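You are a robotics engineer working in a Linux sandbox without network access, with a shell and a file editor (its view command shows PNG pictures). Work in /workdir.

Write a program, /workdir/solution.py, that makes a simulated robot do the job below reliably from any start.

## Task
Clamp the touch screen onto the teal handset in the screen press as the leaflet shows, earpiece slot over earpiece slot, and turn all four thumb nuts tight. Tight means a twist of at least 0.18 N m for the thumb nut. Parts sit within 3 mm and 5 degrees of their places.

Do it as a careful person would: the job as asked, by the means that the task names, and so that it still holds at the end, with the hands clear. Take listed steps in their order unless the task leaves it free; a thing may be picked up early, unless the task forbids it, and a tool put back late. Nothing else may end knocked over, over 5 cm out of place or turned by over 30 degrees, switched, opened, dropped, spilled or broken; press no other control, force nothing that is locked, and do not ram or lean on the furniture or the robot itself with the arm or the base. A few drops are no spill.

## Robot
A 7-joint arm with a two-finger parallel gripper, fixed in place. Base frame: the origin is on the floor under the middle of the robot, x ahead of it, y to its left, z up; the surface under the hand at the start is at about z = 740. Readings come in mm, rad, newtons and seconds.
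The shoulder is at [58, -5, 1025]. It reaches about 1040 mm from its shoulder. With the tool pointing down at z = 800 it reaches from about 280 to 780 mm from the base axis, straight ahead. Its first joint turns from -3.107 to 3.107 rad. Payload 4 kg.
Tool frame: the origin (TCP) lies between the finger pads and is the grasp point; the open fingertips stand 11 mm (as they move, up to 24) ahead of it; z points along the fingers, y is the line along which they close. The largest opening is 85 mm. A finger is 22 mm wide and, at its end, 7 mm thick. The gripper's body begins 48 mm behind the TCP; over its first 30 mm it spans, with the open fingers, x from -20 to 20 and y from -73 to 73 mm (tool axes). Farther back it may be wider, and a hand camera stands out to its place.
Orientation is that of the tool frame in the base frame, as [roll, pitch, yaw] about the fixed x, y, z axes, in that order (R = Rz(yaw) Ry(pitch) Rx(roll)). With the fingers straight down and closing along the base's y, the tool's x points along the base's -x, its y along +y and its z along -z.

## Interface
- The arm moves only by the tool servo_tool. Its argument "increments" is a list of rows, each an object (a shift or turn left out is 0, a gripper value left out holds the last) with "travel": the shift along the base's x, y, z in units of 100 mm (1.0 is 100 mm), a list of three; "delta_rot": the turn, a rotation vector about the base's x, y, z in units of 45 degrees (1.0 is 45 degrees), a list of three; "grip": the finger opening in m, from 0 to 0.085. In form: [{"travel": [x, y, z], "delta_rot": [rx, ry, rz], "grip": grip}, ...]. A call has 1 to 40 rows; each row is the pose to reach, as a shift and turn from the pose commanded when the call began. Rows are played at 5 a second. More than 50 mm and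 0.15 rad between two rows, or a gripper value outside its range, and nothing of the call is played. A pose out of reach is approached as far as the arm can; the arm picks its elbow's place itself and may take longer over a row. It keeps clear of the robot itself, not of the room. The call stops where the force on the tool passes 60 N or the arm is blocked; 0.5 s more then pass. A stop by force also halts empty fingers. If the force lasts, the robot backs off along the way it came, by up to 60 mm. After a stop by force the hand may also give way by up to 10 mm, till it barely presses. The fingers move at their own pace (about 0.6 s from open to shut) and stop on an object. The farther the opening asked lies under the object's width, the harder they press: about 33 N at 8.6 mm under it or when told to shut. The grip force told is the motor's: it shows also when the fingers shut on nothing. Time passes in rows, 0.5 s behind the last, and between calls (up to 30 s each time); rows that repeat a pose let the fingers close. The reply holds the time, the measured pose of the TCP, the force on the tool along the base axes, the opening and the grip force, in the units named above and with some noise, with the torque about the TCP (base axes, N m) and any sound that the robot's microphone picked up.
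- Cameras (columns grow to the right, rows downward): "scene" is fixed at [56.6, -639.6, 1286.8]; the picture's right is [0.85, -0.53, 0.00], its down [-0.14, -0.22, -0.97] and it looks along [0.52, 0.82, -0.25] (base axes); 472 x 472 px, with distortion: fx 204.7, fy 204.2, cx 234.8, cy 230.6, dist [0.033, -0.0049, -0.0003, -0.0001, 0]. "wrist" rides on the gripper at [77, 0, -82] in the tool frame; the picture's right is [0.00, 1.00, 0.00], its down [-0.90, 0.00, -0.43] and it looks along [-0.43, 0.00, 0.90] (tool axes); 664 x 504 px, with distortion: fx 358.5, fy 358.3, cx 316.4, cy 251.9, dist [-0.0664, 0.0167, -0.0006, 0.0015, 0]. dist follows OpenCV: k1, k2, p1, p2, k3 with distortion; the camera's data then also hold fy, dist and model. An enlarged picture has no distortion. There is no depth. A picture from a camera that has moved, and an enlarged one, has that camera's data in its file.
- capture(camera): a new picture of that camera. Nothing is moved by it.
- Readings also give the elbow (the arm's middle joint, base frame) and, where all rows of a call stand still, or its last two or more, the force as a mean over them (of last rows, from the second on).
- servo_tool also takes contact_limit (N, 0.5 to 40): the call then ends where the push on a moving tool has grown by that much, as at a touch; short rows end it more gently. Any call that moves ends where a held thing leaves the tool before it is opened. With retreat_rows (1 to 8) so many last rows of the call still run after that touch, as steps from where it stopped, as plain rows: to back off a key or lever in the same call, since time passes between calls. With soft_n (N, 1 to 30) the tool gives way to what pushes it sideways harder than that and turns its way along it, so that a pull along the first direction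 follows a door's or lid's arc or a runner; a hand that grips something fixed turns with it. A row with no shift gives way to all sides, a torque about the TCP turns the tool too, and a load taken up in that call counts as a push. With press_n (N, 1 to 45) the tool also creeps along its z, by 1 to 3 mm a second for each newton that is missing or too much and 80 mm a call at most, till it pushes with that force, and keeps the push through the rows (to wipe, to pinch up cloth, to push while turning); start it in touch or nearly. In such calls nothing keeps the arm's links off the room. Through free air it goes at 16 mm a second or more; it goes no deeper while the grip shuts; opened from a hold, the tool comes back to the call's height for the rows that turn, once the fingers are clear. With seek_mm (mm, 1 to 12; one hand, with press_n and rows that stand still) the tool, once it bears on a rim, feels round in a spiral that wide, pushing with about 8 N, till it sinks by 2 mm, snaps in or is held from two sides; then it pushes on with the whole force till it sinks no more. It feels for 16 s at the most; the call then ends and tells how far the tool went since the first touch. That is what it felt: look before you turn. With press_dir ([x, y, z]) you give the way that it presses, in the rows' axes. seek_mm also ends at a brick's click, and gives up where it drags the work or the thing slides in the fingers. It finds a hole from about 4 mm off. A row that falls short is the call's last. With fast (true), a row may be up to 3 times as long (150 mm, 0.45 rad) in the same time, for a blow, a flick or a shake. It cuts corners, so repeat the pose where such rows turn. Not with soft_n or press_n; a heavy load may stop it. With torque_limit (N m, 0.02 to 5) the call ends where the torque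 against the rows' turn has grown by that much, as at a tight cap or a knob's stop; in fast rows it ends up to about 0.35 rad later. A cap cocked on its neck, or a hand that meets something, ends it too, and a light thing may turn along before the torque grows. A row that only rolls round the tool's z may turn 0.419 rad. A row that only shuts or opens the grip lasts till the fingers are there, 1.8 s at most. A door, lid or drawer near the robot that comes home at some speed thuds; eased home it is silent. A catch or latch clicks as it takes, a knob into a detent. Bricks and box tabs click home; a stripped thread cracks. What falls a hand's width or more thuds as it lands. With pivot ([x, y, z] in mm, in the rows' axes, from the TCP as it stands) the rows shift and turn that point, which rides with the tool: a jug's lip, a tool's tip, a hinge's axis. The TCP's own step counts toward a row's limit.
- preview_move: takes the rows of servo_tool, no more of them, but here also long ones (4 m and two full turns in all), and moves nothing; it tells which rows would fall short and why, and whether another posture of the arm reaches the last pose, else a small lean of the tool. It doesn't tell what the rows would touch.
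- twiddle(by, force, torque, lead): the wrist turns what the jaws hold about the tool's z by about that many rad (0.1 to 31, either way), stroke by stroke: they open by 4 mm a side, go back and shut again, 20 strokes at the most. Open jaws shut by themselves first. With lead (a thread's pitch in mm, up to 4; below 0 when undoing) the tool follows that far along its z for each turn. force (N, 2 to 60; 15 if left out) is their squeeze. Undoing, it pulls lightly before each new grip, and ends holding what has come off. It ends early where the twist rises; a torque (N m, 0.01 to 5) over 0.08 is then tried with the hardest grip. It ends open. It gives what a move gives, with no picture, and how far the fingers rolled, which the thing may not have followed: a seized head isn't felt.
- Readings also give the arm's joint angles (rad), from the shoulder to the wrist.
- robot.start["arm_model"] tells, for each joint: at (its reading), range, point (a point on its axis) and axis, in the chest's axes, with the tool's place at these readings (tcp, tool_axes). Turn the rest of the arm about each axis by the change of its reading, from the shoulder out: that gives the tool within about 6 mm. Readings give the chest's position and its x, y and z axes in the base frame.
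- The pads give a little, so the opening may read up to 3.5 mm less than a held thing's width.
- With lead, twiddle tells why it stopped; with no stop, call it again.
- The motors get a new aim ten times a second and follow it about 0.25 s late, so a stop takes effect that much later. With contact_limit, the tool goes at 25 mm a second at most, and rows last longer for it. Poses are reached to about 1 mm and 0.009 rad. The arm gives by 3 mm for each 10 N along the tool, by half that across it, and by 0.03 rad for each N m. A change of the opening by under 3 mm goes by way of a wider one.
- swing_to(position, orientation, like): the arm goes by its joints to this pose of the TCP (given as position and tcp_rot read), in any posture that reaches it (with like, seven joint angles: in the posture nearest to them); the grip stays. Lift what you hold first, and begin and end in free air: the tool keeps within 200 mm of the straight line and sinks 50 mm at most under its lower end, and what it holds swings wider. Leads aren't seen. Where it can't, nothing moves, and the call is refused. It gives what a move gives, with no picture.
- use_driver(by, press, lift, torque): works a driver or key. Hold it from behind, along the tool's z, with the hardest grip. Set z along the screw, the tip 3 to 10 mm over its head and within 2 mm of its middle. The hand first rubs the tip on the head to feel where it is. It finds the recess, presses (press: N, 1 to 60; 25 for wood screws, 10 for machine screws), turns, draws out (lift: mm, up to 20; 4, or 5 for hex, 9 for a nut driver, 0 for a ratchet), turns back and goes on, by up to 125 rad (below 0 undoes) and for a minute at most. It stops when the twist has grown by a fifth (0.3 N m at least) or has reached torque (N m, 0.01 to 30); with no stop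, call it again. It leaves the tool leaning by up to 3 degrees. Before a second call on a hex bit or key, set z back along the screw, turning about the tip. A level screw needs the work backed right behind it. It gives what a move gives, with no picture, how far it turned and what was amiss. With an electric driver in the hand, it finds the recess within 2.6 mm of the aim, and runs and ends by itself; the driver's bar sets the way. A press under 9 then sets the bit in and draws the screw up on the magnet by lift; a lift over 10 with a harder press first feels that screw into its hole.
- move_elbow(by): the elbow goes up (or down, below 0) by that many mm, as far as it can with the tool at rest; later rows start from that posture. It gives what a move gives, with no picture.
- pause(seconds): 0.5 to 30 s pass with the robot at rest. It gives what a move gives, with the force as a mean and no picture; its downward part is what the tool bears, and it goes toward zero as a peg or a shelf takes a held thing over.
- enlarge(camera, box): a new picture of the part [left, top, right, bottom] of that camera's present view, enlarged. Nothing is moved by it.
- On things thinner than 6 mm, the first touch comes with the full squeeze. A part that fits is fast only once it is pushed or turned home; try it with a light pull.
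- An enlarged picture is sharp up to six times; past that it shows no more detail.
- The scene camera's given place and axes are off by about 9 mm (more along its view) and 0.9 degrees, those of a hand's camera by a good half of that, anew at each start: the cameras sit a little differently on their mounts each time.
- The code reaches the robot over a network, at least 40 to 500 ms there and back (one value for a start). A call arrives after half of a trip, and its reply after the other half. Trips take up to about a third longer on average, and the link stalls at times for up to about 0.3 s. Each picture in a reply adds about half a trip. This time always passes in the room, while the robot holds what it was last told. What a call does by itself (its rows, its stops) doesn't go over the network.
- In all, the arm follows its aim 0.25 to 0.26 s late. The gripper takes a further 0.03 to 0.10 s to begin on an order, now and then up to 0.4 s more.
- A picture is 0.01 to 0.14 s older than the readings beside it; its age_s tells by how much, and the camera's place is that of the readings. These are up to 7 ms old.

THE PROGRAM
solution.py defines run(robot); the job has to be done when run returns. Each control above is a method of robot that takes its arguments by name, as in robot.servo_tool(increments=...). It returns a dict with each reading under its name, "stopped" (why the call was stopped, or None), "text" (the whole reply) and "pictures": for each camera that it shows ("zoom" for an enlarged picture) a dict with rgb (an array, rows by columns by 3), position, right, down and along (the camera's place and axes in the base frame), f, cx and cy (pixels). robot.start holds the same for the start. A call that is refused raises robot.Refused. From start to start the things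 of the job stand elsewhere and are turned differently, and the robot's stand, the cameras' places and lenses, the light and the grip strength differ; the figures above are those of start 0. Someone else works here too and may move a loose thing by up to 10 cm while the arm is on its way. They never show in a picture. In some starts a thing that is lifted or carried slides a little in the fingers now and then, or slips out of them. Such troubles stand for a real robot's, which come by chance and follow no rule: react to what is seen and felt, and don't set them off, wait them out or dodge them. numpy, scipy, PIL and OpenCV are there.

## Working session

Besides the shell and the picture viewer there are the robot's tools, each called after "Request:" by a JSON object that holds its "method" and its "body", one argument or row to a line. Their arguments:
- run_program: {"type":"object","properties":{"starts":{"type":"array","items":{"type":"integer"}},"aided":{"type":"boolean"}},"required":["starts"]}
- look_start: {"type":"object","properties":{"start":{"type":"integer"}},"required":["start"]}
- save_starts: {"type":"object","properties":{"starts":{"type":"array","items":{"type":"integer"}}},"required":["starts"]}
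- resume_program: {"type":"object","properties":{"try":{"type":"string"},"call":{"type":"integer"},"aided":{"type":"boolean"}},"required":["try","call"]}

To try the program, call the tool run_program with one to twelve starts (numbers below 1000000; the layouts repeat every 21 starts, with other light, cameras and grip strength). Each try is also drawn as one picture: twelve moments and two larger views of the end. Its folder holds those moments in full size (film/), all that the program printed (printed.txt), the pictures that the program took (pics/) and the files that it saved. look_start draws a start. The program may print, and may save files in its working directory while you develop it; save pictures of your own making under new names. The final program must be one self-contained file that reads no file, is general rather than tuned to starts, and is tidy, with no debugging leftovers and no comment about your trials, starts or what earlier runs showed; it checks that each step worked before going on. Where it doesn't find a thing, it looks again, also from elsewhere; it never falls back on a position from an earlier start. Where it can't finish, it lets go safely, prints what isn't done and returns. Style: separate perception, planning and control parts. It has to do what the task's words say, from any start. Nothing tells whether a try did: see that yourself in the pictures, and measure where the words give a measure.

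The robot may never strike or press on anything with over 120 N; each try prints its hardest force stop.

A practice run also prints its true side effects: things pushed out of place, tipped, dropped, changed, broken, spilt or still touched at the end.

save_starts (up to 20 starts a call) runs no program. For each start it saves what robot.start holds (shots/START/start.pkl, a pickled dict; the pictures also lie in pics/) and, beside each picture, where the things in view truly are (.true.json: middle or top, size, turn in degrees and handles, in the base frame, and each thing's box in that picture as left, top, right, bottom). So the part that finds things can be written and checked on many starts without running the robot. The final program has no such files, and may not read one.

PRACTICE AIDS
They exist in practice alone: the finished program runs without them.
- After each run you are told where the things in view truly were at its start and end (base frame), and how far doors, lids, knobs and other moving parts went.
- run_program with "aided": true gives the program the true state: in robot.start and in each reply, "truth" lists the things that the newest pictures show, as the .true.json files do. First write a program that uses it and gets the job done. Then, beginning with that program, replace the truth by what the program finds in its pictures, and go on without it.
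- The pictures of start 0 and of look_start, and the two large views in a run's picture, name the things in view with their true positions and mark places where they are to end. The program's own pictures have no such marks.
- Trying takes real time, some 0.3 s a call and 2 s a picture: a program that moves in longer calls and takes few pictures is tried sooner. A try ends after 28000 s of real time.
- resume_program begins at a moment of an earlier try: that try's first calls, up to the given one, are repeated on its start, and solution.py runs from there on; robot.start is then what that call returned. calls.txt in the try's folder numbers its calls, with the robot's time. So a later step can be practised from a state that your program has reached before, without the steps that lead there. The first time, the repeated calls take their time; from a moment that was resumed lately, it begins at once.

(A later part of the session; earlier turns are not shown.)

```bash
cd /workdir; cat src/n_plan.py
```

```text
@dataclass(eq=False)
class Seat:
    """A part's place in the base's frame, and the height at which it meets what guides it there."""
    shape: Shape
    T: np.ndarray
    entry: float
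    label: str


def leaflet_steps():
    """The seats in the order of the leaflet."""
    seats = [Seat(MOULD, pose(UP * 16), 24, "the mould on its pins")]
    seats += [Seat(shape, pose(UP * z), 44, f"the {shape.name} in the mould")
              for shape, z in ((HANDSET, 24), (SCREEN, 31), (PAD, 34), (PLATE, 40))]
    seats += [Seat(BAR, flat_pose(x, 0, 50, np.pi / 2), STUD_TOP, f"clamp bar {k}") for k, x in ((1, 38), (2, -38))]
    return seats + [Seat(shape, flat_pose(x, y, z), STUD_TOP, f"{shape.name} {k}")
                    for shape, z in ((COLLAR, 62), (NUT, 71)) for k, (x, y) in enumerate(STUDS, 1)]


def equal_poses(shape, T):
    """The poses that look the same as this one."""
    count = 24 if shape.round else shape.symmetry
    return [spun(T, 2 * np.pi * k / count) for k in range(count)]


def nearest_equal(shape, place, T):
    """Of the poses in which a part fills a place, the one nearest to a pose."""
    if shape.round:
        return pose(place[:3, 3], turn(swing(T[:3, 2], place[:3, 2])) @ T[:3, :3])
    return min(equal_poses(shape, place), key=lambda equal: gap(equal, T)[1])


def fills(part, place):
    """Whether a part lies in a place, well within what the job allows. A nut may be anywhere on the thread."""
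    if part.shape is NUT:
        place = place @ pose(UP * np.clip((inverse(place) @ part.T)[2, 3], -1, 6.5))
    distance, angle = gap(part.T, nearest_equal(part.shape, place, part.T))
    return distance < 2.2 and angle < (5 if part.shape.round else 3) * DEG


def hand_pose(shape, middle, underside, heading, pitch):
    """The tool pose that grips a part at a point, with the fingers closing level across the heading."""
    R = turn(UP * heading) @ turn([0, pitch, 0]) @ downward(0)
    anchor = np.array([7 * np.tanh(pitch / 0.35), 0, fingertip(shape.grip_width) - 4])
    slope = abs(np.sin(pitch))
    lowest = underside + shape.grip_height - (4 * slope if shape.size[2] < 8 else 0)
    height = lowest + slope * (11 - abs(anchor[0])) + 4 * np.cos(pitch)
    return pose(np.r_[middle[:2], height] - R @ anchor, R)


def touches(tool, opening, tops, margin):
    """Whether the hand, coming down to a pose, passes within a margin of things whose tops are these points."""
    lowest = apply(tool, hand_corners(opening))[:, 2].min()
    tops = tops[(tops[:, 2] > lowest - margin) & (np.linalg.norm(tops[:, :2] - tool[:2, 3], axis=1) < 150)]
    local, below = apply(inverse(tool), tops), -1e5 * tool[2, :3]
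    return len(tops) > 0 and any(solid.hides(local, below, margin).any() for solid in hand_solids(opening))


def crowding(tool, opening, tops, bench, least):
    """A cost for how closely the hand passes other things; infinite under the least margin."""
    corners = apply(tool, hand_corners(opening))
    palm = min(apply(tool, solid.corners)[:, 2].min() for solid in PALM)
    if bench.intrusion(corners) > -6 or palm < bench.table + 22 or touches(tool, opening, tops, least):
        return np.inf
    return 0.8 * touches(tool, opening, tops, least + 2.5)


def release_height(shape, held, target):
    """How far over its target a part has to be let go for the fingertips to stay off what it is to lie on."""
    tip, y = fingertip(shape.grip_width), shape.grip_width / 2
    tips = apply(target @ inverse(held), at_height(box(-11, 11, -y, y), tip))
    return max(Part(shape, target).bottom + 0.4 - tips[:, 2].min(), 0.0)


def release_opening(shape):
    return shape.grip_width + 9


def placing_cost(shape, held, target, tops, bench):
    """The cost of setting a held part down at a target from above."""
    tool, bottom = shifted(target @ inverse(held), UP * release_height(shape, held, target)), Part(shape, target).bottom
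    cost = max(strain(tool), strain(shifted(tool, UP * (bench.table + STUD_TOP + 15 - bottom))))
    if np.isfinite(cost):
        cost += crowding(tool, release_opening(shape), tops[tops[:, 2] > bottom + 1], bench, 4.0)
    return cost


def can_place(shape, held, target, bench):
    """Whether a planned placing is still possible with the part as it now lies in the fingers."""
    tool, opening = shifted(target @ inverse(held), UP * release_height(shape, held, target)), release_opening(shape)
    tops = bench.tops()
    return (stretch(tool) < REACH + 5 and bench.intrusion(apply(tool, hand_corners(opening))) < 0
            and not touches(tool, opening, tops[tops[:, 2] > target[2, 3] + 1], 1.5))


@dataclass
class Grasp:
    tool: np.ndarray
    opening: float
    held: np.ndarray  # the part in the tool frame, squared by the pads
    cost: float
    target: np.ndarray = None


PITCHES = np.radians([0, 6, -6, 11, -11, 16, -16, 21, -21, 27, -27, 33, -33, 39, -39, 46, -46, 53, -53, 60, -60])


def grasps(part, pitches, exact):
    """The grasps that the arm can reach. Exact ones leave the part as it lies; others may let the pads square it."""
    shape, T = part.shape, part.T
    level = abs(T[2, 2])
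    first = np.arctan2(T[1, 2], T[0, 2]) if shape.round and level < 0.98 else yaw_of(T)
    headings = first + np.linspace(0, 2 * np.pi, 24 if shape.round else 2, endpoint=False)
    skews = [0] if shape.round or exact else np.radians([0, 7, -7, 14, -14])
    offsets = [0] if shape.round else [0, 8, -8, 16, -16, 24, -24]
    for heading, skew, offset in itertools.product(headings, skews, offsets):
        across = turn(UP * (heading + skew))[:, 1]
        roll = abs(across @ T[:3, 2])
        if (exact and (roll > 0.06 or tilt_of(T) > 7 * DEG)) or roll > (0.2 if shape.round else 0.6):
            continue
        if shape.round:
            x = unit(np.cross(across, T[:3, 2]))
            squared = pose(T[:3, 3], np.c_[x, np.cross(T[:3, 2], x), T[:3, 2]])
        else:
            squared = turned_about(T, part.middle, swing(T[:3, 1], across * np.sign(across @ T[:3, 1])))
        middle = part.middle + offset * T[:3, 0]
        underside = middle[2] - (shape.size[2] / 2 + 2 if level < 0.5 else shape.size[2] / 2 * level)
        width = (shape.grip_width + 22 * abs(np.sin(skew))) / np.cos(skew)
        width += 0 if shape.round else roll * shape.size[2]
        for pitch in pitches:
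            tool = hand_pose(shape, middle, underside, heading + skew, pitch)
            if stretch(tool) < REACH:
                cost = max(strain(tool), strain(shifted(tool, UP * 55)))
                cost += (offset / 20) ** 2 + (skew / 0.12) ** 2 + (5 * roll if shape.round else 0)
                if np.isfinite(cost):
                    for slack, extra in ((13, 0.0), (7, 0.7)):
                        yield Grasp(tool, width + slack, inverse(tool) @ squared, cost + extra)


def plan_transfer(part, targets, bench, exact, pitches=PITCHES):
    """The best grasp of a part together with one of its targets; None if there is no way."""
    tops, standing = bench.tops(), bench.tops(but=part)
    best, known = None, {}
    for grasp in sorted(grasps(part, pitches, exact), key=lambda g: g.cost):
        if best is not None and grasp.cost >= best.cost:
            break
        key = grasp.held.round(2).tobytes()
        if key not in known:
            known[key] = best_target(part.shape, grasp.held, targets, standing, bench)
        cost, grasp.target = known[key]
        grasp.cost += cost
        if grasp.cost < (np.inf if best is None else best.cost):
            grasp.cost += crowding(grasp.tool, grasp.opening, tops, bench, 1.2)
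            if grasp.cost < (np.inf if best is None else best.cost):
                best = grasp
    return best


def best_target(shape, held, targets, tops, bench):
    """The cheapest of the targets for a held part, after its cost."""
    best = (np.inf, None)
    for least, target in sorted(((strain(T @ inverse(held)), T) for T in targets), key=lambda pair: pair[0]):
        if least >= best[0]:
            break
        best = min(best, (placing_cost(shape, held, target, tops, bench), target), key=lambda pair: pair[0])
    return best


def parking_places(part, bench):
    """Level poses for a part on plain, free pieces of the table within reach, the best first."""
    shape = part.shape
    others = KDTree(bench.tops(but=part)[:, :2])
    half = shape.size[:2] / 2 + (14 if shape.round else np.array([3, 6]))
    footprint = at_height(patch(box(-half[0], half[0], -half[1], half[1]), 5), 0)
    yaws = [0] if shape.round else np.arange(0, 180, 22.5) * DEG
    places = []
    for azimuth, distance in itertools.product(np.arange(-20, 100, 2.5) * DEG, range(380, 701, 20)):
        spot = from_polar(azimuth, distance, bench.table)[:3, 3]
        if bench.floor_plan.distance(spot) > -half[1] or others.query(spot[:2])[0] < half[1]:
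            continue
        for yaw in yaws:
            T = flat_pose(*spot[:2], bench.table, azimuth + yaw)
            points = apply(T, footprint)
            room = min(others.query(points[:, :2], distance_upper_bound=40)[0].min(), 40)
            if room > 5 and bench.floor_plan.distance(points).max() < (0 if shape.round else 15):
                colours = bench.mosaic.colour[bench.mosaic.cells(points)]
                spread = np.ptp(np.percentile(colours, (2, 98), axis=0), axis=0).max() / (colours.mean() + 20)
                places.append((spread + 4 / room + abs(distance - 540) / 1000 + (yaw == 0) / 4, T))
    apart = []
    for _, T in sorted(places, key=lambda pair: pair[0]):
        if len(apart) < (4 if shape.round else 12) and all(gap(T, other)[0] > 30 for other in apart):
            apart.append(T)
    return [spun(T, angle) for T in apart for angle in np.arange(0, 360, 15 if shape.round else 180) * DEG]


def tipped_at(shape, place, tilt):
    """The pose of a part that is tipped about the y axis of a level place, and touches it."""
    part = Part(shape, place @ pose(R=turn([0, tilt, 0])))
    return shifted(part.T, place[:3, 3] - np.r_[part.middle[:2], part.bottom])


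def plan_righting(part, bench):
    """A grasp that takes a part to a free place, as nearly upright as one move allows; None if there is none.

    A round part may take several moves: from upside down onto its rim, and from there to a slant that it drops from.
    """
    places = parking_places(part, bench)
    choices = [places]
    if part.shape.round:
        crosswise = [T for T in places if abs(np.cos(yaw_of(T) - bearing(T[:3, 3])[0])) < 0.3]
        for tilt, some in ((33 * DEG, places), (90 * DEG, crosswise), (180 * DEG, places)):
            if tilt < tilt_of(part.T) + 0.2:
                choices.append([tipped_at(part.shape, T, sign * tilt) for T in some for sign in (1, -1)])
    plans = (plan_transfer(part, targets, bench, exact=False) for targets in choices)
    return next((grasp for grasp in plans if grasp is not None), None)


def plan_drag(part, bench):
    """The tool pose that sets the shut fingertips on a part, and a shift that draws it into the open; or None.

    A part that stands on edge is drawn so that it topples with its top up.
    """
    tops, upward = bench.tops(but=part), np.abs(part.T[2, :3])
    top, others = part.middle + UP * np.min(part.shape.size / 2 / (upward + 1e-6)), KDTree(tops[:, :2])
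    tools, shifts = [], []
    for angles in itertools.product(range(-90, 91, 30), (0, 22, -22), (0, 15, -15, -30)):
        R = from_polar(*bearing(top), 0, *np.radians(angles))[:3, :3]
        tool = pose(top - R[:, 2] * fingertip(0), R)
        tools.append((strain(tool, REACH - 10), tool))
    for shift in at_height(circle(30, sides=12), 0):
        room = min(others.query((part.skin + shift / 2)[:, :2])[0].min(), 15)
        astray = abs(bearing(top + shift)[1] - 540) / 40 + max(bench.floor_plan.distance(top + shift), 0) / 15
        shifts.append((astray - room / 4 + (upward[2] < 0.6) * (shift @ part.T[:3, 2]) / 6, shift))
    tools = [(cost, tool) for cost, tool in tools if np.isfinite(cost + crowding(tool, 0, tops, bench, 0.5))]
    for (_, tool), (_, shift) in sorted(itertools.product(tools, shifts), key=lambda pair: pair[0][0] + pair[1][0]):
        if np.isfinite(sum(crowding(shifted(tool, k * shift), 0, tops, bench, 0.5) for k in (0.3, 0.6, 1))):
            return tool, shift
    return None


@dataclass
class Stroke:
    """How the hand turns a nut: its lean, and the headings (in the seat's frame) that it turns from and to."""
    pitch: float
    start: float
    end: float

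    def tool(self, nut, heading):
        return nut @ hand_pose(NUT, np.zeros(3), 0, heading, self.pitch)

    def beginning(self, angle):
        """The heading from which to turn by an angle, or as far as one stroke goes."""
        return min((self.start + self.end + angle) / 2, self.start)

    def heading(self, nut, tool):
        middle = (self.start + self.end) / 2
        return middle + wrap(yaw_of(inverse(nut) @ tool) - middle)


def plan_stroke(seat, bench):
    """The longest clockwise stroke at a seat with the least lean; None if the seat is out of reach."""
    headings = bearing(seat[:3, 3])[0] - yaw_of(seat) + np.linspace(2.05, -2.05, 83)
    for pitch in -np.radians([0, 6, 11, 16, 21, 27]):
        tools = [Stroke(pitch, 0, 0).tool(seat, heading) for heading in headings]
        free = [np.isfinite(strain(T, REACH - 10)) and bench.intrusion(apply(T, hand_corners(40))) < -6 for T in tools]
        run = max((list(group) for good, group in itertools.groupby(range(len(free)), free.__getitem__) if good),
                  key=len, default=[0])
        if headings[run[0]] - headings[run[-1]] > 1.9:
            return Stroke(pitch, headings[run[0]], headings[run[-1]])
    return None
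```

```bash
cd /workdir; cat src/t_scout.py src/s_arm.py
```

```text
class Scout:
    """Carries the camera about to find and measure things, and keeps what is known of the bench up to date."""

    AREA = (-250, -450), (980, 980)

    def __init__(self, arm, bench):
        self.arm, self.bench = arm, bench
        self.base_in_doubt = False

    def views_from(self, poses, points=None):
        views = []
        for T in poses:
            self.arm.travel(T, self.bench, grip=85)
            views.append(self.arm.look(points))
        return views

    def survey(self, wanted):
        """Calibrates the camera on the whole table, and finds the table's height, the leaflet and the parts."""
        bench, rig = self.bench, self.arm.rig
        rounds = [self.views_from(poses) for poses in survey_poses(rig.mount, bench.table)]
        views = sum(rounds, [])
        points = calibrate(views, rig, bench.table)
        if len(points) < 300:
            raise Setback("the pictures show too little of the table")
        bench.table = table_height(points, bench.table)
        bench.leaflet = find_leaflet(rounds[1], bench.table)
        self.take_stock(wanted, views)
        if len(bench.loose) < 4:
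            raise Setback("hardly any part is in sight")
        bench.floor_plan = Solid.prism(np.vstack([part.corners[:, :2] for part in bench.loose]), 0, 2000)

    def take_stock(self, wanted, views):
        self.bench.mosaic = Mosaic(views, *self.AREA, self.bench.table + 15)
        self.bench.loose = []
        self.bench.loose = self.bench.recognise(wanted, [self.bench.mosaic], views)

    def search_about(self, shape, point):
        """What looks like a part of this shape round a point, on the table and on top of the press."""
        bench = self.bench
        poses = viewpoints(point, self.arm.rig.mount, bench.table + 190, [(50, -80), (50, 80), (-60, 80), (-60, -80)])
        views = self.views_from(poses)
        on_press = bench.base is not None and np.linalg.norm(bench.base.middle[:2] - point[:2]) < 300
        mosaics = [Mosaic(views, point[:2] - 230, point[:2] + 230, bench.table + height)
                   for height in ((15, 30, 45, 60, 75) if on_press else (15,))]
        return bench.recognise({shape: 4}, mosaics, views)

    def search_all(self, shape, wanted, shift):
        """Takes stock anew, from places a shift further round the shoulder. Returns what looks like this shape."""
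        bench = self.bench
        over, out, near, _ = survey_poses(self.arm.rig.mount, bench.table)
        views = self.views_from([turned_about(T, SHOULDER, UP * shift) for T in over + out + near])
        self.take_stock({**wanted, shape: wanted[shape] + 3}, views)
        found = [part for part in bench.loose if part.shape is shape]
        bench.loose = [part for part in bench.loose if part.shape is not shape]
        return found

    def suspects(self, shape, wanted):
        """Where a loose part of this shape may be: where one was seen, then round there, then anywhere."""
        bench = self.bench
        for part in [part for part in bench.loose if part.shape is shape]:
            bench.loose.remove(part)
            yield part
            print(f"The {shape.name} is not where it was expected; looking for it.")
            yield from self.search_about(shape, part.middle)
        for shift in (9, -9, 4, -14, 14):
            yield from self.search_all(shape, wanted, shift * DEG)
            if bench.base is not None:
                yield from self.search_about(shape, bench.base.middle)

    def inspect(self, part):
        """A sighting of a part from two near places."""
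        height = max(self.bench.table + (180 if part.shape is BASE else 125), part.middle[2] + 85)
        poses = viewpoints(part.middle, self.arm.rig.mount, height, [(0, -60), (0, 60)])
        poses.sort(key=lambda T: gap(T, self.arm.aim)[0])
        return examine(part, self.views_from(poses, part.corners), self.bench.around(part))

    def locate(self, shape, wanted):
        """A loose part of this shape, measured from near."""
        for part in self.suspects(shape, wanted):
            sighting = self.inspect(part)
            known = [other for other in self.bench.parts if other.shape is shape]
            if sighting.sure and not any(coincide(sighting.part, other) for other in known):
                self.bench.loose.insert(0, sighting.part)
                return sighting.part
        raise Failure(f"the {shape.name} can't be found")

    def locate_base(self, wanted):
        bench = self.bench
        if bench.base is not None:
            bench.loose.insert(0, bench.base)
            bench.base = None
        bench.base, self.base_in_doubt = self.locate(BASE, {**wanted, BASE: 1}), False
        bench.loose.remove(bench.base)

    def track_press(self, load=None):
        """Measures the base and the mould anew from where the camera is."""
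        bench = self.bench
        view = self.arm.look(bench.base.corners)
        extra = [] if load is None else [Part(load.shape, view.tool @ load.T)]
        slide, riders = (4, 4, 0.05, 0.0005, 0.0005, 0.05), bench.press[1:] + extra
        base = fit(BASE, bench.base.T, [view], 2.0, slide, riders)
        if base.support < 0.5:
            moved = fit(BASE, bench.base.T, [view], 7.0, slide, riders)
            base = moved if moved.support > base.support + 0.04 else base
        if base.support < 0.32:
            raise Setback("the press is not where it was")
        bench.base.T = base.T
        if 0 < len(bench.built) < 5:
            _, mould, *layers = bench.press
            play = (0.5, 0.5, 0.05, 0.0005, 0.0005, 0.006)
            found = fit(MOULD, mould.T, [view], 1.2, play, [bench.base] + layers + extra)
            if found.support > 0.42:
                bench.built[0].T = inverse(base.T) @ found.T

    def sight_on_stud(self, T):
        """A sighting, from where the camera is, of a nut on its stud at about this pose."""
        view = self.arm.look(apply(T, NUT.corners))
        others = [part for part in self.bench.press if part.shape is not NUT or gap(part.T, T)[0] > 20]
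        return surest(sight(NUT, T @ flat_pose(0, 0, z, yaw), [view], others, 2.0, slack=(0.3, 0.3, 3, 0.01, 0.01, 0.3))
                      for z in (0, -2.5, 2.5) for yaw in (0, np.pi / 12))

    def sight_in_seat(self, shape, T):
        """A sighting, from where the camera is, of a part that was let go of in the press at this pose."""
        if shape is NUT:
            return self.sight_on_stud(T)
        view = self.arm.look(apply(T, shape.corners))
        return sight(shape, T, [view], self.bench.press, 2.0, slack=(3, 3, 3, 0.03, 0.03, 0.05))

    def place_of(self, seat):
        """Where a seat is now. The layers go by the mould, which has some play on its pins."""
        bench = self.bench
        if seat.shape in (HANDSET, SCREEN, PAD, PLATE):
            mould = nearest_equal(MOULD, bench.built[0].T, pose())
            return bench.base.T @ flat_pose(*mould[:2, 3], 0, yaw_of(mould)) @ seat.T
        return bench.base.T @ seat.T


# ======================================================================================
# Control
# ======================================================================================

class Failure(Exception):
    """The job can't be finished."""


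class Setback(Failure):
    """A step has gone wrong in a way that another try may mend."""


class Arm:
    """Moves the robot by poses, and takes its pictures."""

    STIFFNESS = np.array([4.5, 4.5, 2.2])  # N per mm

    def __init__(self, robot):
        self.robot, self.state = robot, robot.start
        self.overview = robot.start["pictures"]["wrist"]
        self.bias = pose()
        self.aim = self.pose
        self.rig = Rig(inverse(self.pose) @ reported_camera(self.overview))

    @property
    def reading(self):
        return pose(self.state["position"], Rotation.from_euler("xyz", self.state["tcp_rot"]).as_matrix())

    @property
    def pose(self):
        """The tool's pose in agreement with the last picture."""
        return self.reading @ self.bias

    @property
    def opening(self):
        return float(np.clip(self.state["width"], 0, 85))

    @property
    def force(self):
        return np.array(self.state.get("mean force", self.state["ft_force"]), float)

    def call(self, name, **arguments):
        """Runs one of the robot's own motions, after which it holds the pose that it has come to."""
        try:
            self.state = getattr(self.robot, name)(**arguments)
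        except self.robot.Refused as refusal:
            raise Setback(f"the robot refused a motion ({refusal})") from refusal
        self.aim = self.pose

    def play(self, poses, grip=None, **options):
        """Plays poses as rows. Tells whether they all ran to the end."""
        rows = [{"travel": ((T[:3, 3] - self.aim[:3, 3]) / 100).tolist(),
                 "delta_rot": (turn_vector(T[:3, :3] @ self.aim[:3, :3].T) / (np.pi / 4)).tolist()} for T in poses]
        if grip is not None:
            for row in rows:
                row["grip"] = float(np.clip(grip, 0, 85)) / 1000
        self.call("servo_tool", increments=rows, **options)
        whole = not self.state["stopped"]
        if whole and "press_n" not in options and not any("out of reach" in key for key in self.state):
            self.aim = poses[-1].copy()
        return whole

    def follow(self, poses, step=42.0, twist=0.135, **options):
        """Goes through poses in rows of at most a step (mm) and a twist (rad). Tells whether it got to the end."""
        rows, last = [], self.aim
        for T in poses:
            distance, angle = gap(last, T)
            count = int(np.ceil(max(distance / step, angle / twist) - 0.02))
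            rows += [between(last, T, k / count) for k in range(1, count + 1)]
            last = rows[-1] if rows else last
        rows.append(poses[-1])
        return all(self.play(rows[k:k + 36], **options) for k in range(0, len(rows), 36))

    def line(self, goal, **options):
        return self.follow([goal], **options)

    def grip(self, opening):
        self.play([self.aim], opening)

    def settle(self, goal, tolerance=0.35, tries=5):
        """Takes out what the servo leaves of the way to a pose, by halves, as its joints stick and slip."""
        for _ in range(tries):
            distance, angle = gap(self.pose, goal)
            if np.linalg.norm((self.pose - goal)[:3, 3] * (1, 1, 0.4)) < tolerance and angle < 0.012:
                break
            self.aim = self.pose
            self.line(between(self.aim, goal, 0.5 if distance < 2.5 else 1.0))
        self.aim = goal.copy() if gap(self.pose, goal)[0] < 2 else self.pose

    def feel(self, goal, limit):
        """Moves gently to a pose or until it touches. Returns how far over the pose it has stopped."""
        self.line(goal, step=5.0, contact_limit=limit)
        return self.pose[2, 3] - goal[2, 3]

    def lower(self, goal, limit, enough):
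        """Feels down until it is near enough over a pose, going on after touches that pass. Tells if it got there."""
        short = self.pose[2, 3] - goal[2, 3]
        for growth in (0, 2, 4, 4):
            last, short = short, self.feel(goal, limit + growth)
            if short < enough or (growth and last - short < 0.7):
                break
        return short < enough

    def bear(self, push, way):
        """Shifts the tool until it is pushed up so hard (N) and hardly sideways. Tells if it kept within a way (mm)."""
        start = self.pose[2, 3]
        for _ in range(6):
            excess = self.force - UP * push
            if np.linalg.norm(excess) < 2.3 or abs(self.pose[2, 3] - start) > way:
                break
            self.line(shifted(self.aim, excess / self.STIFFNESS))
        self.aim = self.pose
        return abs(self.pose[2, 3] - start) <= way

    def travel(self, goal, bench, load=None, grip=None, then=()):
        """Rises, goes round the shoulder to over a pose without winding the wrist past its stop, and on from there."""
        outline = hand_corners(self.opening if grip is None else grip)
        if load is not None:
            outline = np.vstack([outline, load.corners])
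        start, wrist = to_polar(self.aim), self.state["joint angles"][6]
        if abs(start[3]) > 2.4 and start[3] * wrist < 0:
            start[3] += 2 * np.pi * np.sign(wrist)
        poses = [aloft(T, outline, bench) for T in path(start, to_polar(goal))]
        if not self.follow(poses + list(then), grip=grip):
            raise Setback(f"the arm was stopped on its way ({self.state['stopped']})")
        if gap(self.pose, self.aim)[0] > 3:
            self.play([self.aim] * 3)
        self.raise_elbow()

    def raise_elbow(self):
        sag = SHOULDER[2] + UPPER_ARM * np.cos(joint_angles(self.pose)[1]) - self.state["elbow"][2]
        if sag > 15:
            self.call("move_elbow", by=float(sag + 5))

    def unfold(self):
        """Brings an arm that starts in another posture into the one with the elbow up and ahead."""
        joints, (azimuth, _, _, yaw, *_) = self.state["joint angles"], to_polar(self.pose)
        if joints[1] < 0 or abs(joints[2]) > 1.6:
            goal = from_polar(azimuth, 450, 1050, 110 * DEG)
            self.line(from_polar(azimuth, 450, 1050, yaw))
            self.line(goal)
            self.call("swing_to", position=goal[:3, 3].tolist(), like=joint_angles(goal).tolist(),
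                      orientation=Rotation.from_matrix(goal[:3, :3]).as_euler("xyz").tolist())

    def look(self, points=None):
        """A picture of the hand camera at rest, enlarged to the points if any are given."""
        for _ in range(3):
            box = None if points is None else self.frame(points)
            reply = self.robot.capture(camera="wrist") if box is None else self.robot.enlarge(camera="wrist", box=box)
            view = View(reply["pictures"]["wrist" if box is None else "zoom"], self.opening, self.rig)
            if gap(view.tool, self.reading)[0] < 1.4 + 2 / (1 + self.rig.samples):
                self.rig.note(inverse(self.reading) @ view.reported)
                self.bias = inverse(self.reading) @ view.tool
                break
            self.play([self.aim] * 2)
        self.aim = self.pose
        return view

    def frame(self, points, margin=14.0):
        """The box of the camera's view that holds the points with a margin (mm); None if that is most of it."""
        view = View(self.overview, self.opening, self.rig)
        view.reported = self.pose @ self.rig.mount
        pixels = np.clip(view.project(points), 0, view.size)
        depth = max(apply(inverse(view.camera), points)[:, 2].mean(), 60)
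        share = max(((np.ptp(pixels, axis=0) + 2 * margin * view.focal / depth) / view.size).max(), 1 / 6)
        if share > 0.9:
            return None
        half = share * view.size / 2
        middle = np.clip((pixels.min(axis=0) + pixels.max(axis=0)) / 2, half, view.size - half)
        return [int(round(c)) for c in (*(middle - half), *(middle + half))]
```

```bash
cd /workdir; cat src/a_head.py
```

```text
"""Assemble the screen press: mould, handset, screen, pad, plate, two bars, four collars, four nuts.

The file has five parts: geometry, perception, planning, control and the job itself.
Lengths are in mm, angles in rad. A pose is a 4 x 4 matrix, in the base frame unless said otherwise.
"""
import functools
import itertools
from collections import Counter
from dataclasses import dataclass, field, replace

import cv2
import numpy as np
from scipy import fft, ndimage
from scipy.optimize import least_squares
from scipy.spatial import ConvexHull, KDTree
from scipy.spatial.transform import Rotation

# ======================================================================================
# Geometry
# ======================================================================================

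UP = np.array([0.0, 0.0, 1.0])
DEG = np.pi / 180


def unit(v):
    v = np.asarray(v, float)
    return v / (np.linalg.norm(v, axis=-1, keepdims=True) + 1e-12)


def turn(vector):
    return Rotation.from_rotvec(vector).as_matrix()


def turn_vector(R):
    return Rotation.from_matrix(R[:3, :3]).as_rotvec()


def wrap(angle):
    return (angle + np.pi) % (2 * np.pi) - np.pi


def pose(p=(0, 0, 0), R=None):
    T = np.eye(4)
    T[:3, 3] = p
    if R is not None:
        T[:3, :3] = R
    return T


def flat_pose(x, y, z, yaw=0.0):
    return pose((x, y, z), turn(UP * yaw))


def inverse(T):
    return pose(-T[:3, :3].T @ T[:3, 3], T[:3, :3].T)


def apply(T, points):
    return np.asarray(points, float) @ T[:3, :3].T + T[:3, 3]


def shifted(T, step):
    return pose(T[:3, 3] + step, T[:3, :3])


def between(A, B, share):
    R = turn(share * turn_vector(B[:3, :3] @ A[:3, :3].T)) @ A[:3, :3]
    return pose(A[:3, 3] + share * (B[:3, 3] - A[:3, 3]), R)


def gap(A, B):
    """Distance and angle from one pose to another."""
    return np.linalg.norm(A[:3, 3] - B[:3, 3]), np.linalg.norm(turn_vector(A[:3, :3] @ B[:3, :3].T))


def swing(a, b):
    """The smallest turn, as a vector, that takes direction a to direction b."""
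    axis = np.cross(a, b)
    return unit(axis) * np.arctan2(np.linalg.norm(axis), np.dot(a, b))


def turned_about(T, point, vector):
    R = turn(vector)
    return pose(point + R @ (T[:3, 3] - point), R @ T[:3, :3])


def spun(T, angle):
    """A pose turned about its own z."""
    return T @ flat_pose(0, 0, 0, angle)


def tilt_of(T):
    return np.arccos(np.clip(T[2, 2], -1, 1))


def yaw_of(T):
    return np.arctan2(T[1, 0], T[0, 0])


def box(x0, x1, y0, y1):
    (x0, x1), (y0, y1) = sorted((x0, x1)), sorted((y0, y1))
    return np.array([(x0, y0), (x1, y0), (x1, y1), (x0, y1)], float)


def circle(radius, x=0.0, y=0.0, sides=24):
    a = np.arange(sides) * 2 * np.pi / sides
    return np.c_[x + radius * np.cos(a), y + radius * np.sin(a)]


def rounded(length, width, radius):
    corners = []
    for k, (sx, sy) in enumerate(((1, 1), (-1, 1), (-1, -1), (1, -1))):
        a = (k + np.linspace(0, 1, 6)) * np.pi / 2
        corners.append(np.c_[sx * (length / 2 - radius) + radius * np.cos(a),
                             sy * (width / 2 - radius) + radius * np.sin(a)])
    return np.vstack(corners)


def at_height(outline, z):
    return np.c_[outline, np.full(len(outline), float(z))]


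def patch(outline, spacing):
    """A grid of points over the bounding box of an outline."""
    ends = zip(outline.min(axis=0), outline.max(axis=0))
    axes = [np.linspace(low, high, int((high - low) / spacing) + 2) for low, high in ends]
    return np.array(list(itertools.product(*axes)))


def along_outline(outline, spacing):
    """Evenly spread points on a counter-clockwise outline, with the tangent at each."""
    sides = np.roll(outline, -1, axis=0) - outline
    ends = np.cumsum(np.linalg.norm(sides, axis=1))
    count = max(12, int(ends[-1] / spacing))
    s = (np.arange(count) + 0.5) * ends[-1] / count
    k = np.searchsorted(ends, s)
    tangents = unit(sides)[k]
    return outline[k] + sides[k] - tangents * (ends[k] - s)[:, None], tangents


class Solid:
    """A convex body: the points p with normals @ p + offsets <= 0."""

    def __init__(self, corners):
        self.corners = np.asarray(corners, float)
        planes = np.unique(ConvexHull(self.corners).equations.round(5), axis=0)
        self.normals, self.offsets = planes[:, :3], planes[:, 3]

    @classmethod
    def prism(cls, outline, low, high):
        return cls(np.vstack([at_height(outline, low), at_height(outline, high)]))

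    def distance(self, points):
        """A lower bound of the distance to each point; below 0 inside."""
        return (points @ self.normals.T + self.offsets).max(axis=-1)

    def hides(self, points, eye, grow=0.0):
        """Whether the sight line from each point to the eye passes through the body."""
        start = points @ self.normals.T + self.offsets - grow
        rate = (self.normals @ eye + self.offsets - grow) - start
        rate[np.abs(rate) < 1e-9] = 1e-9
        t = -start / rate
        enter = np.where(rate < 0, t, 0).max(axis=1)
        leave = np.where(rate >= 0, t, 1).min(axis=1)
        return np.maximum(enter, 0) < np.minimum(leave, 1)


@dataclass
class Tint:
    """A range of colours: hue in degrees, saturation up to 1, value up to 255."""
    hue: tuple = (0, 360)
    saturation: tuple = (0, 1)
    value: tuple = (0, 255)

    def holds(self, colours):
        h, s, v = cv2.cvtColor(np.float32(colours).reshape(-1, 1, 3), cv2.COLOR_RGB2HSV).reshape(-1, 3).T
        return (((h - self.hue[0]) % 360 <= self.hue[1] - self.hue[0]) & (self.saturation[0] <= s)
                & (s <= self.saturation[1]) & (self.value[0] <= v) & (v <= self.value[1]))


class Shape:
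    """A kind of part: its bodies, the edges and colours that a picture shows of it, and how it is gripped.

    The origin is the middle of its underside. The fingers close along its y, across grip_width,
    with their tips at grip_height over the underside. A thin part rolls out of a hard grip, so it gets less squeeze.
    """

    def __init__(self, name, size, spacing, symmetry, grip_height=1.5, grip_width=None):
        self.name, self.size, self.spacing, self.symmetry = name, np.array(size, float), spacing, symmetry
        self.grip_height, self.grip_width = grip_height, grip_width or size[1]
        self.squeeze = 13.0 if size[2] > 4 else 7.0
        self.round = symmetry > 2
        self.radius = size[0] / 2 if self.round else np.hypot(size[0], size[1]) / 2
        self.solids, self.walls, self.marks = [], [], []
        self.points, self.tangents, self.weights = np.zeros((0, 3)), np.zeros((0, 3)), np.zeros(0)
        self.corners, self.skin = np.zeros((0, 3)), np.zeros((0, 3))

    def mark(self, spots, *tints):
        """Spots on the top that have one of these tints."""
        self.marks.append((at_height(spots, self.size[2]), tints))
        return self

    def edge(self, outline, z, weight=1.0, inset=0.0):
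        points, tangents = along_outline(outline, self.spacing)
        points = points + inset * np.c_[-tangents[:, 1], tangents[:, 0]]
        self.points = np.vstack([self.points, at_height(points, z)])
        self.tangents = np.vstack([self.tangents, at_height(tangents, 0)])
        self.weights = np.r_[self.weights, np.full(len(points), weight)]
        return self

    def body(self, outline, low, high, bevel=0.0, top=1.0, foot=0.5, wall=1.0):
        """Adds an upright prism; top, foot and wall weigh its edges."""
        middle, extent = outline.mean(axis=0), np.ptp(outline, axis=0)
        core = middle + (outline - middle) * (1 - 2 * (bevel + 0.05) / extent)
        self.solids.append(Solid.prism(core, low + bevel + 0.05, high - bevel - 0.05))
        self.corners = np.vstack([self.corners, at_height(outline, low), at_height(outline, high)])
        face = patch(outline, 6)
        face = face[self.solids[-1].distance(at_height(face, (low + high) / 2)) < 0]
        self.skin = np.vstack([self.skin, at_height(np.vstack([face, along_outline(outline, 3)[0]]), high)])
        if top:
            self.edge(outline, high - bevel, top, bevel)
        if foot:
            self.edge(outline, low + bevel, foot, bevel)
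        if wall and high - low > 2 * self.spacing:
            self.walls.append((outline, np.arange(low + self.spacing, high - self.spacing / 2, self.spacing), wall))
        return self

    def on_rim(self, T):
        """The pose of a round part that stands on its rim at a level pose, with its top towards -x."""
        return T @ pose(UP * self.radius, turn([0, -np.pi / 2, 0])) @ pose(-UP * self.size[2] / 2)

    def edges(self, eye):
        """The edge points in sight from the eye (in the part's frame), their tangents and their weights."""
        points, tangents, weights = [self.points], [self.tangents], [self.weights]
        for outline, heights, weight in self.walls:
            side, sight = np.roll(outline, -1, axis=0) - outline, eye[:2] - outline
            facing = side[:, 1] * sight[:, 0] - side[:, 0] * sight[:, 1] > 0
            for corner in outline[facing != np.roll(facing, 1)]:
                points.append(np.c_[np.tile(corner, (len(heights), 1)), heights])
                tangents.append(np.tile(UP, (len(heights), 1)))
                weights.append(np.full(len(heights), weight))
        points, tangents, weights = np.vstack(points), np.vstack(tangents), np.concatenate(weights)
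        seen = ~np.any([solid.hides(points, eye) for solid in self.solids], axis=0)
        return points[seen], tangents[seen], weights[seen]


STUDS = [(38, 52), (-38, -52), (-38, 52), (38, -52)]
STUD_TOP = 78.0
THREAD_TOP = 76.3  # the underside of a nut that is set on a stud
LAYER = rounded(126, 58, 7)
FACE = patch(box(-45, 52, -20, 20), 7)
SLOT = box(-57.7, -53.7, -11.5, 11.5)
LENS = circle(3, -55.5, 17)
COPPER = patch(box(-46, -34.5, -18, 0.5), 3)

BLUE = Tint((195, 230), (0.5, 1))
YELLOW = Tint((30, 68), (0.35, 1), (60, 255))
ORANGE = Tint((10, 48), (0.28, 1), (60, 255))
RED = Tint((-15, 20), (0.4, 1))
GREY = Tint(saturation=(0, 0.25), value=(72, 255))
DARK = Tint(value=(0, 72))
STEEL = Tint(saturation=(0, 0.3), value=(0, 125))
WHITE = Tint(saturation=(0, 0.22), value=(115, 255))
DARK_YELLOW = Tint((35, 65), (0.45, 1), (25, 60))
PALE_YELLOW = Tint((30, 85), (0.14, 1), (180, 255))
GLARE = Tint(value=(215, 255))


def base_shape():
    """The press base. Its label lies towards -y; the earpiece is to lie towards -x."""
    shape = Shape("base", (200, 140, 16), 3.0, 2).body(rounded(200, 140, 8), 0, 16, bevel=0.5)
    for x, y in STUDS:
        shape.body(circle(3, x, y), 16, STUD_TOP - 2, top=0, foot=0).edge(circle(2, x, y), STUD_TOP, 0.5)
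    for x in (-78, 78):
        shape.body(circle(3, x, 0), 16, 21.5, top=0, foot=0.5)
    corner = patch(box(58, 92, 44, 64), 7)
    shape.mark(np.vstack([corner * signs for signs in itertools.product((-1, 1), repeat=2)]), BLUE)
    return shape.mark(patch(box(-22, 22, -63, -56.5), 3), Tint(saturation=(0, 0.45)))


def mould_shape():
    shape = Shape("mould", (174, 70, 8), 2.5, 2, grip_width=44).body(box(-50, 50, -22, 22), 0, 8)
    for sx in (-1, 1):
        shape.body(box(sx * 50, sx * 86.8, -34.8, 34.8), 0, 8).edge(circle(3.7, sx * 78, 0), 8, 2.0)
        for sy in (-1, 1):
            shape.body(box(sx * 50, sx * 68.2, sy * 29.7, sy * 34.8), 8, 28, top=0.4, foot=0, wall=0.5)
            shape.body(box(sx * 63.3, sx * 68.2, sy * 16.5, sy * 29.7), 8, 28, top=0.4, foot=0, wall=0.5)
    return shape.mark(patch(box(-50, 50, -16, 16), 8), YELLOW)


def layer_shape(name, thickness, symmetry, grip_height, bevel=0.0):
    return Shape(name, (126, 58, thickness), 2.5, symmetry, grip_height).body(LAYER, 0, thickness, bevel)


BASE = base_shape()
MOULD = mould_shape()
HANDSET = (layer_shape("handset", 7, 1, 0.0, 0.25).edge(SLOT, 7).edge(LENS, 7)
           .edge(box(-25, 37, -19.5, 19.5), 7).edge(box(-49, -31.5, -21, 3.5), 7)
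           .mark(FACE, GREY, DARK, ORANGE).mark(COPPER, ORANGE))
SCREEN = (layer_shape("screen", 3, 1, -3.7, 0.3).edge(SLOT, 3, 2.0).edge(LENS, 3)
          .mark(FACE, DARK).mark(COPPER, DARK, GREY).mark(patch(box(-56.2, -55.2, -9, 9), 2), GREY))
PAD = layer_shape("pad", 6, 2, -1.5).mark(FACE, RED)
PLATE = layer_shape("plate", 10, 2, 1.5).mark(FACE, GREY).mark(COPPER, GREY).mark(-COPPER, GREY)
BAR = (Shape("bar", (128, 20, 12), 2.0, 2, 2.0).body(box(-64, 64, -10, 10), 0, 12, 0.25)
       .edge(circle(3.9, -52, 0), 12, 3.0).edge(circle(3.9, 52, 0), 12, 3.0).mark(patch(box(-44, 44, -6, 6), 5), STEEL))
COLLAR = (Shape("collar", (18, 18, 9), 0.8, 360).body(circle(9, sides=36), 0, 9)
          .edge(circle(3.55), 9, 1.5).edge(circle(3.55), 0, 1.5).mark(circle(6.4), WHITE))
NUT = (Shape("nut", (28, 28, 13), 1.0, 12, 2.0, 27.2).body(circle(14, sides=12), 4.2, 12.7)
       .body(circle(7), 0, 4.2, top=0, foot=1.0).edge(circle(3.25), 13, 2.0).edge(circle(3.25), 0, 2.0)
       .mark(circle(9), YELLOW, DARK_YELLOW, PALE_YELLOW, GLARE))
OVERTURNED = pose(UP * 16.9, turn([np.pi, 0, 0]))  # a nut with its head in the same place and its hub on the other side


@dataclass(eq=False)
class Part:
    shape: Shape
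    T: np.ndarray

    @property
    def middle(self):
        return apply(self.T, UP * self.shape.size[2] / 2)

    @property
    def corners(self):
        return apply(self.T, self.shape.corners)

    @property
    def bottom(self):
        return self.corners[:, 2].min()

    @property
    def skin(self):
        return apply(self.T, self.shape.skin)


def fingertip(opening):
    """How far the fingertips stand ahead of the TCP at an opening."""
    return 24.3 - 57.15 * (1 - np.sqrt(1 - ((opening / 2 - 5.9) / 57.15) ** 2))


@functools.lru_cache(maxsize=None)
def finger_solids(opening):
    """The pads and their linkages, in the tool frame."""
    tip, y = fingertip(opening), opening / 2
    solids = []
    for s in (-1, 1):
        solids.append(Solid.prism(box(-11, 11, s * y, s * (y + 7.5)), tip - 38, tip))
        solids.append(Solid(np.vstack([at_height(box(-8, 8, s * (y + 6), s * (y + 10)), tip - 14),
                                       at_height(box(-14, 14, s * (y + 2), s * (y + 22)), tip - 38)])))
        solids.append(Solid(np.vstack([at_height(box(-20, 20, s * (y + 1), s * (y + 31)), tip - 38),
                                       at_height(box(-20, 20, s * (y + 1), s * (y + 33)), tip - 58),
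                                       at_height(box(-20, 20, 0, s * 68), -85)])))
    return solids


PALM = [Solid.prism(box(-20, 20, -73, 73), -90, -48), Solid.prism(circle(48, sides=8), -300, -76),
        Solid.prism(box(20, 100, -45, 45), -125, -68)]


def hand_solids(opening):
    return finger_solids(round(opening, 1)) + PALM


def hand_corners(opening):
    return np.vstack([solid.corners for solid in hand_solids(opening)])
```

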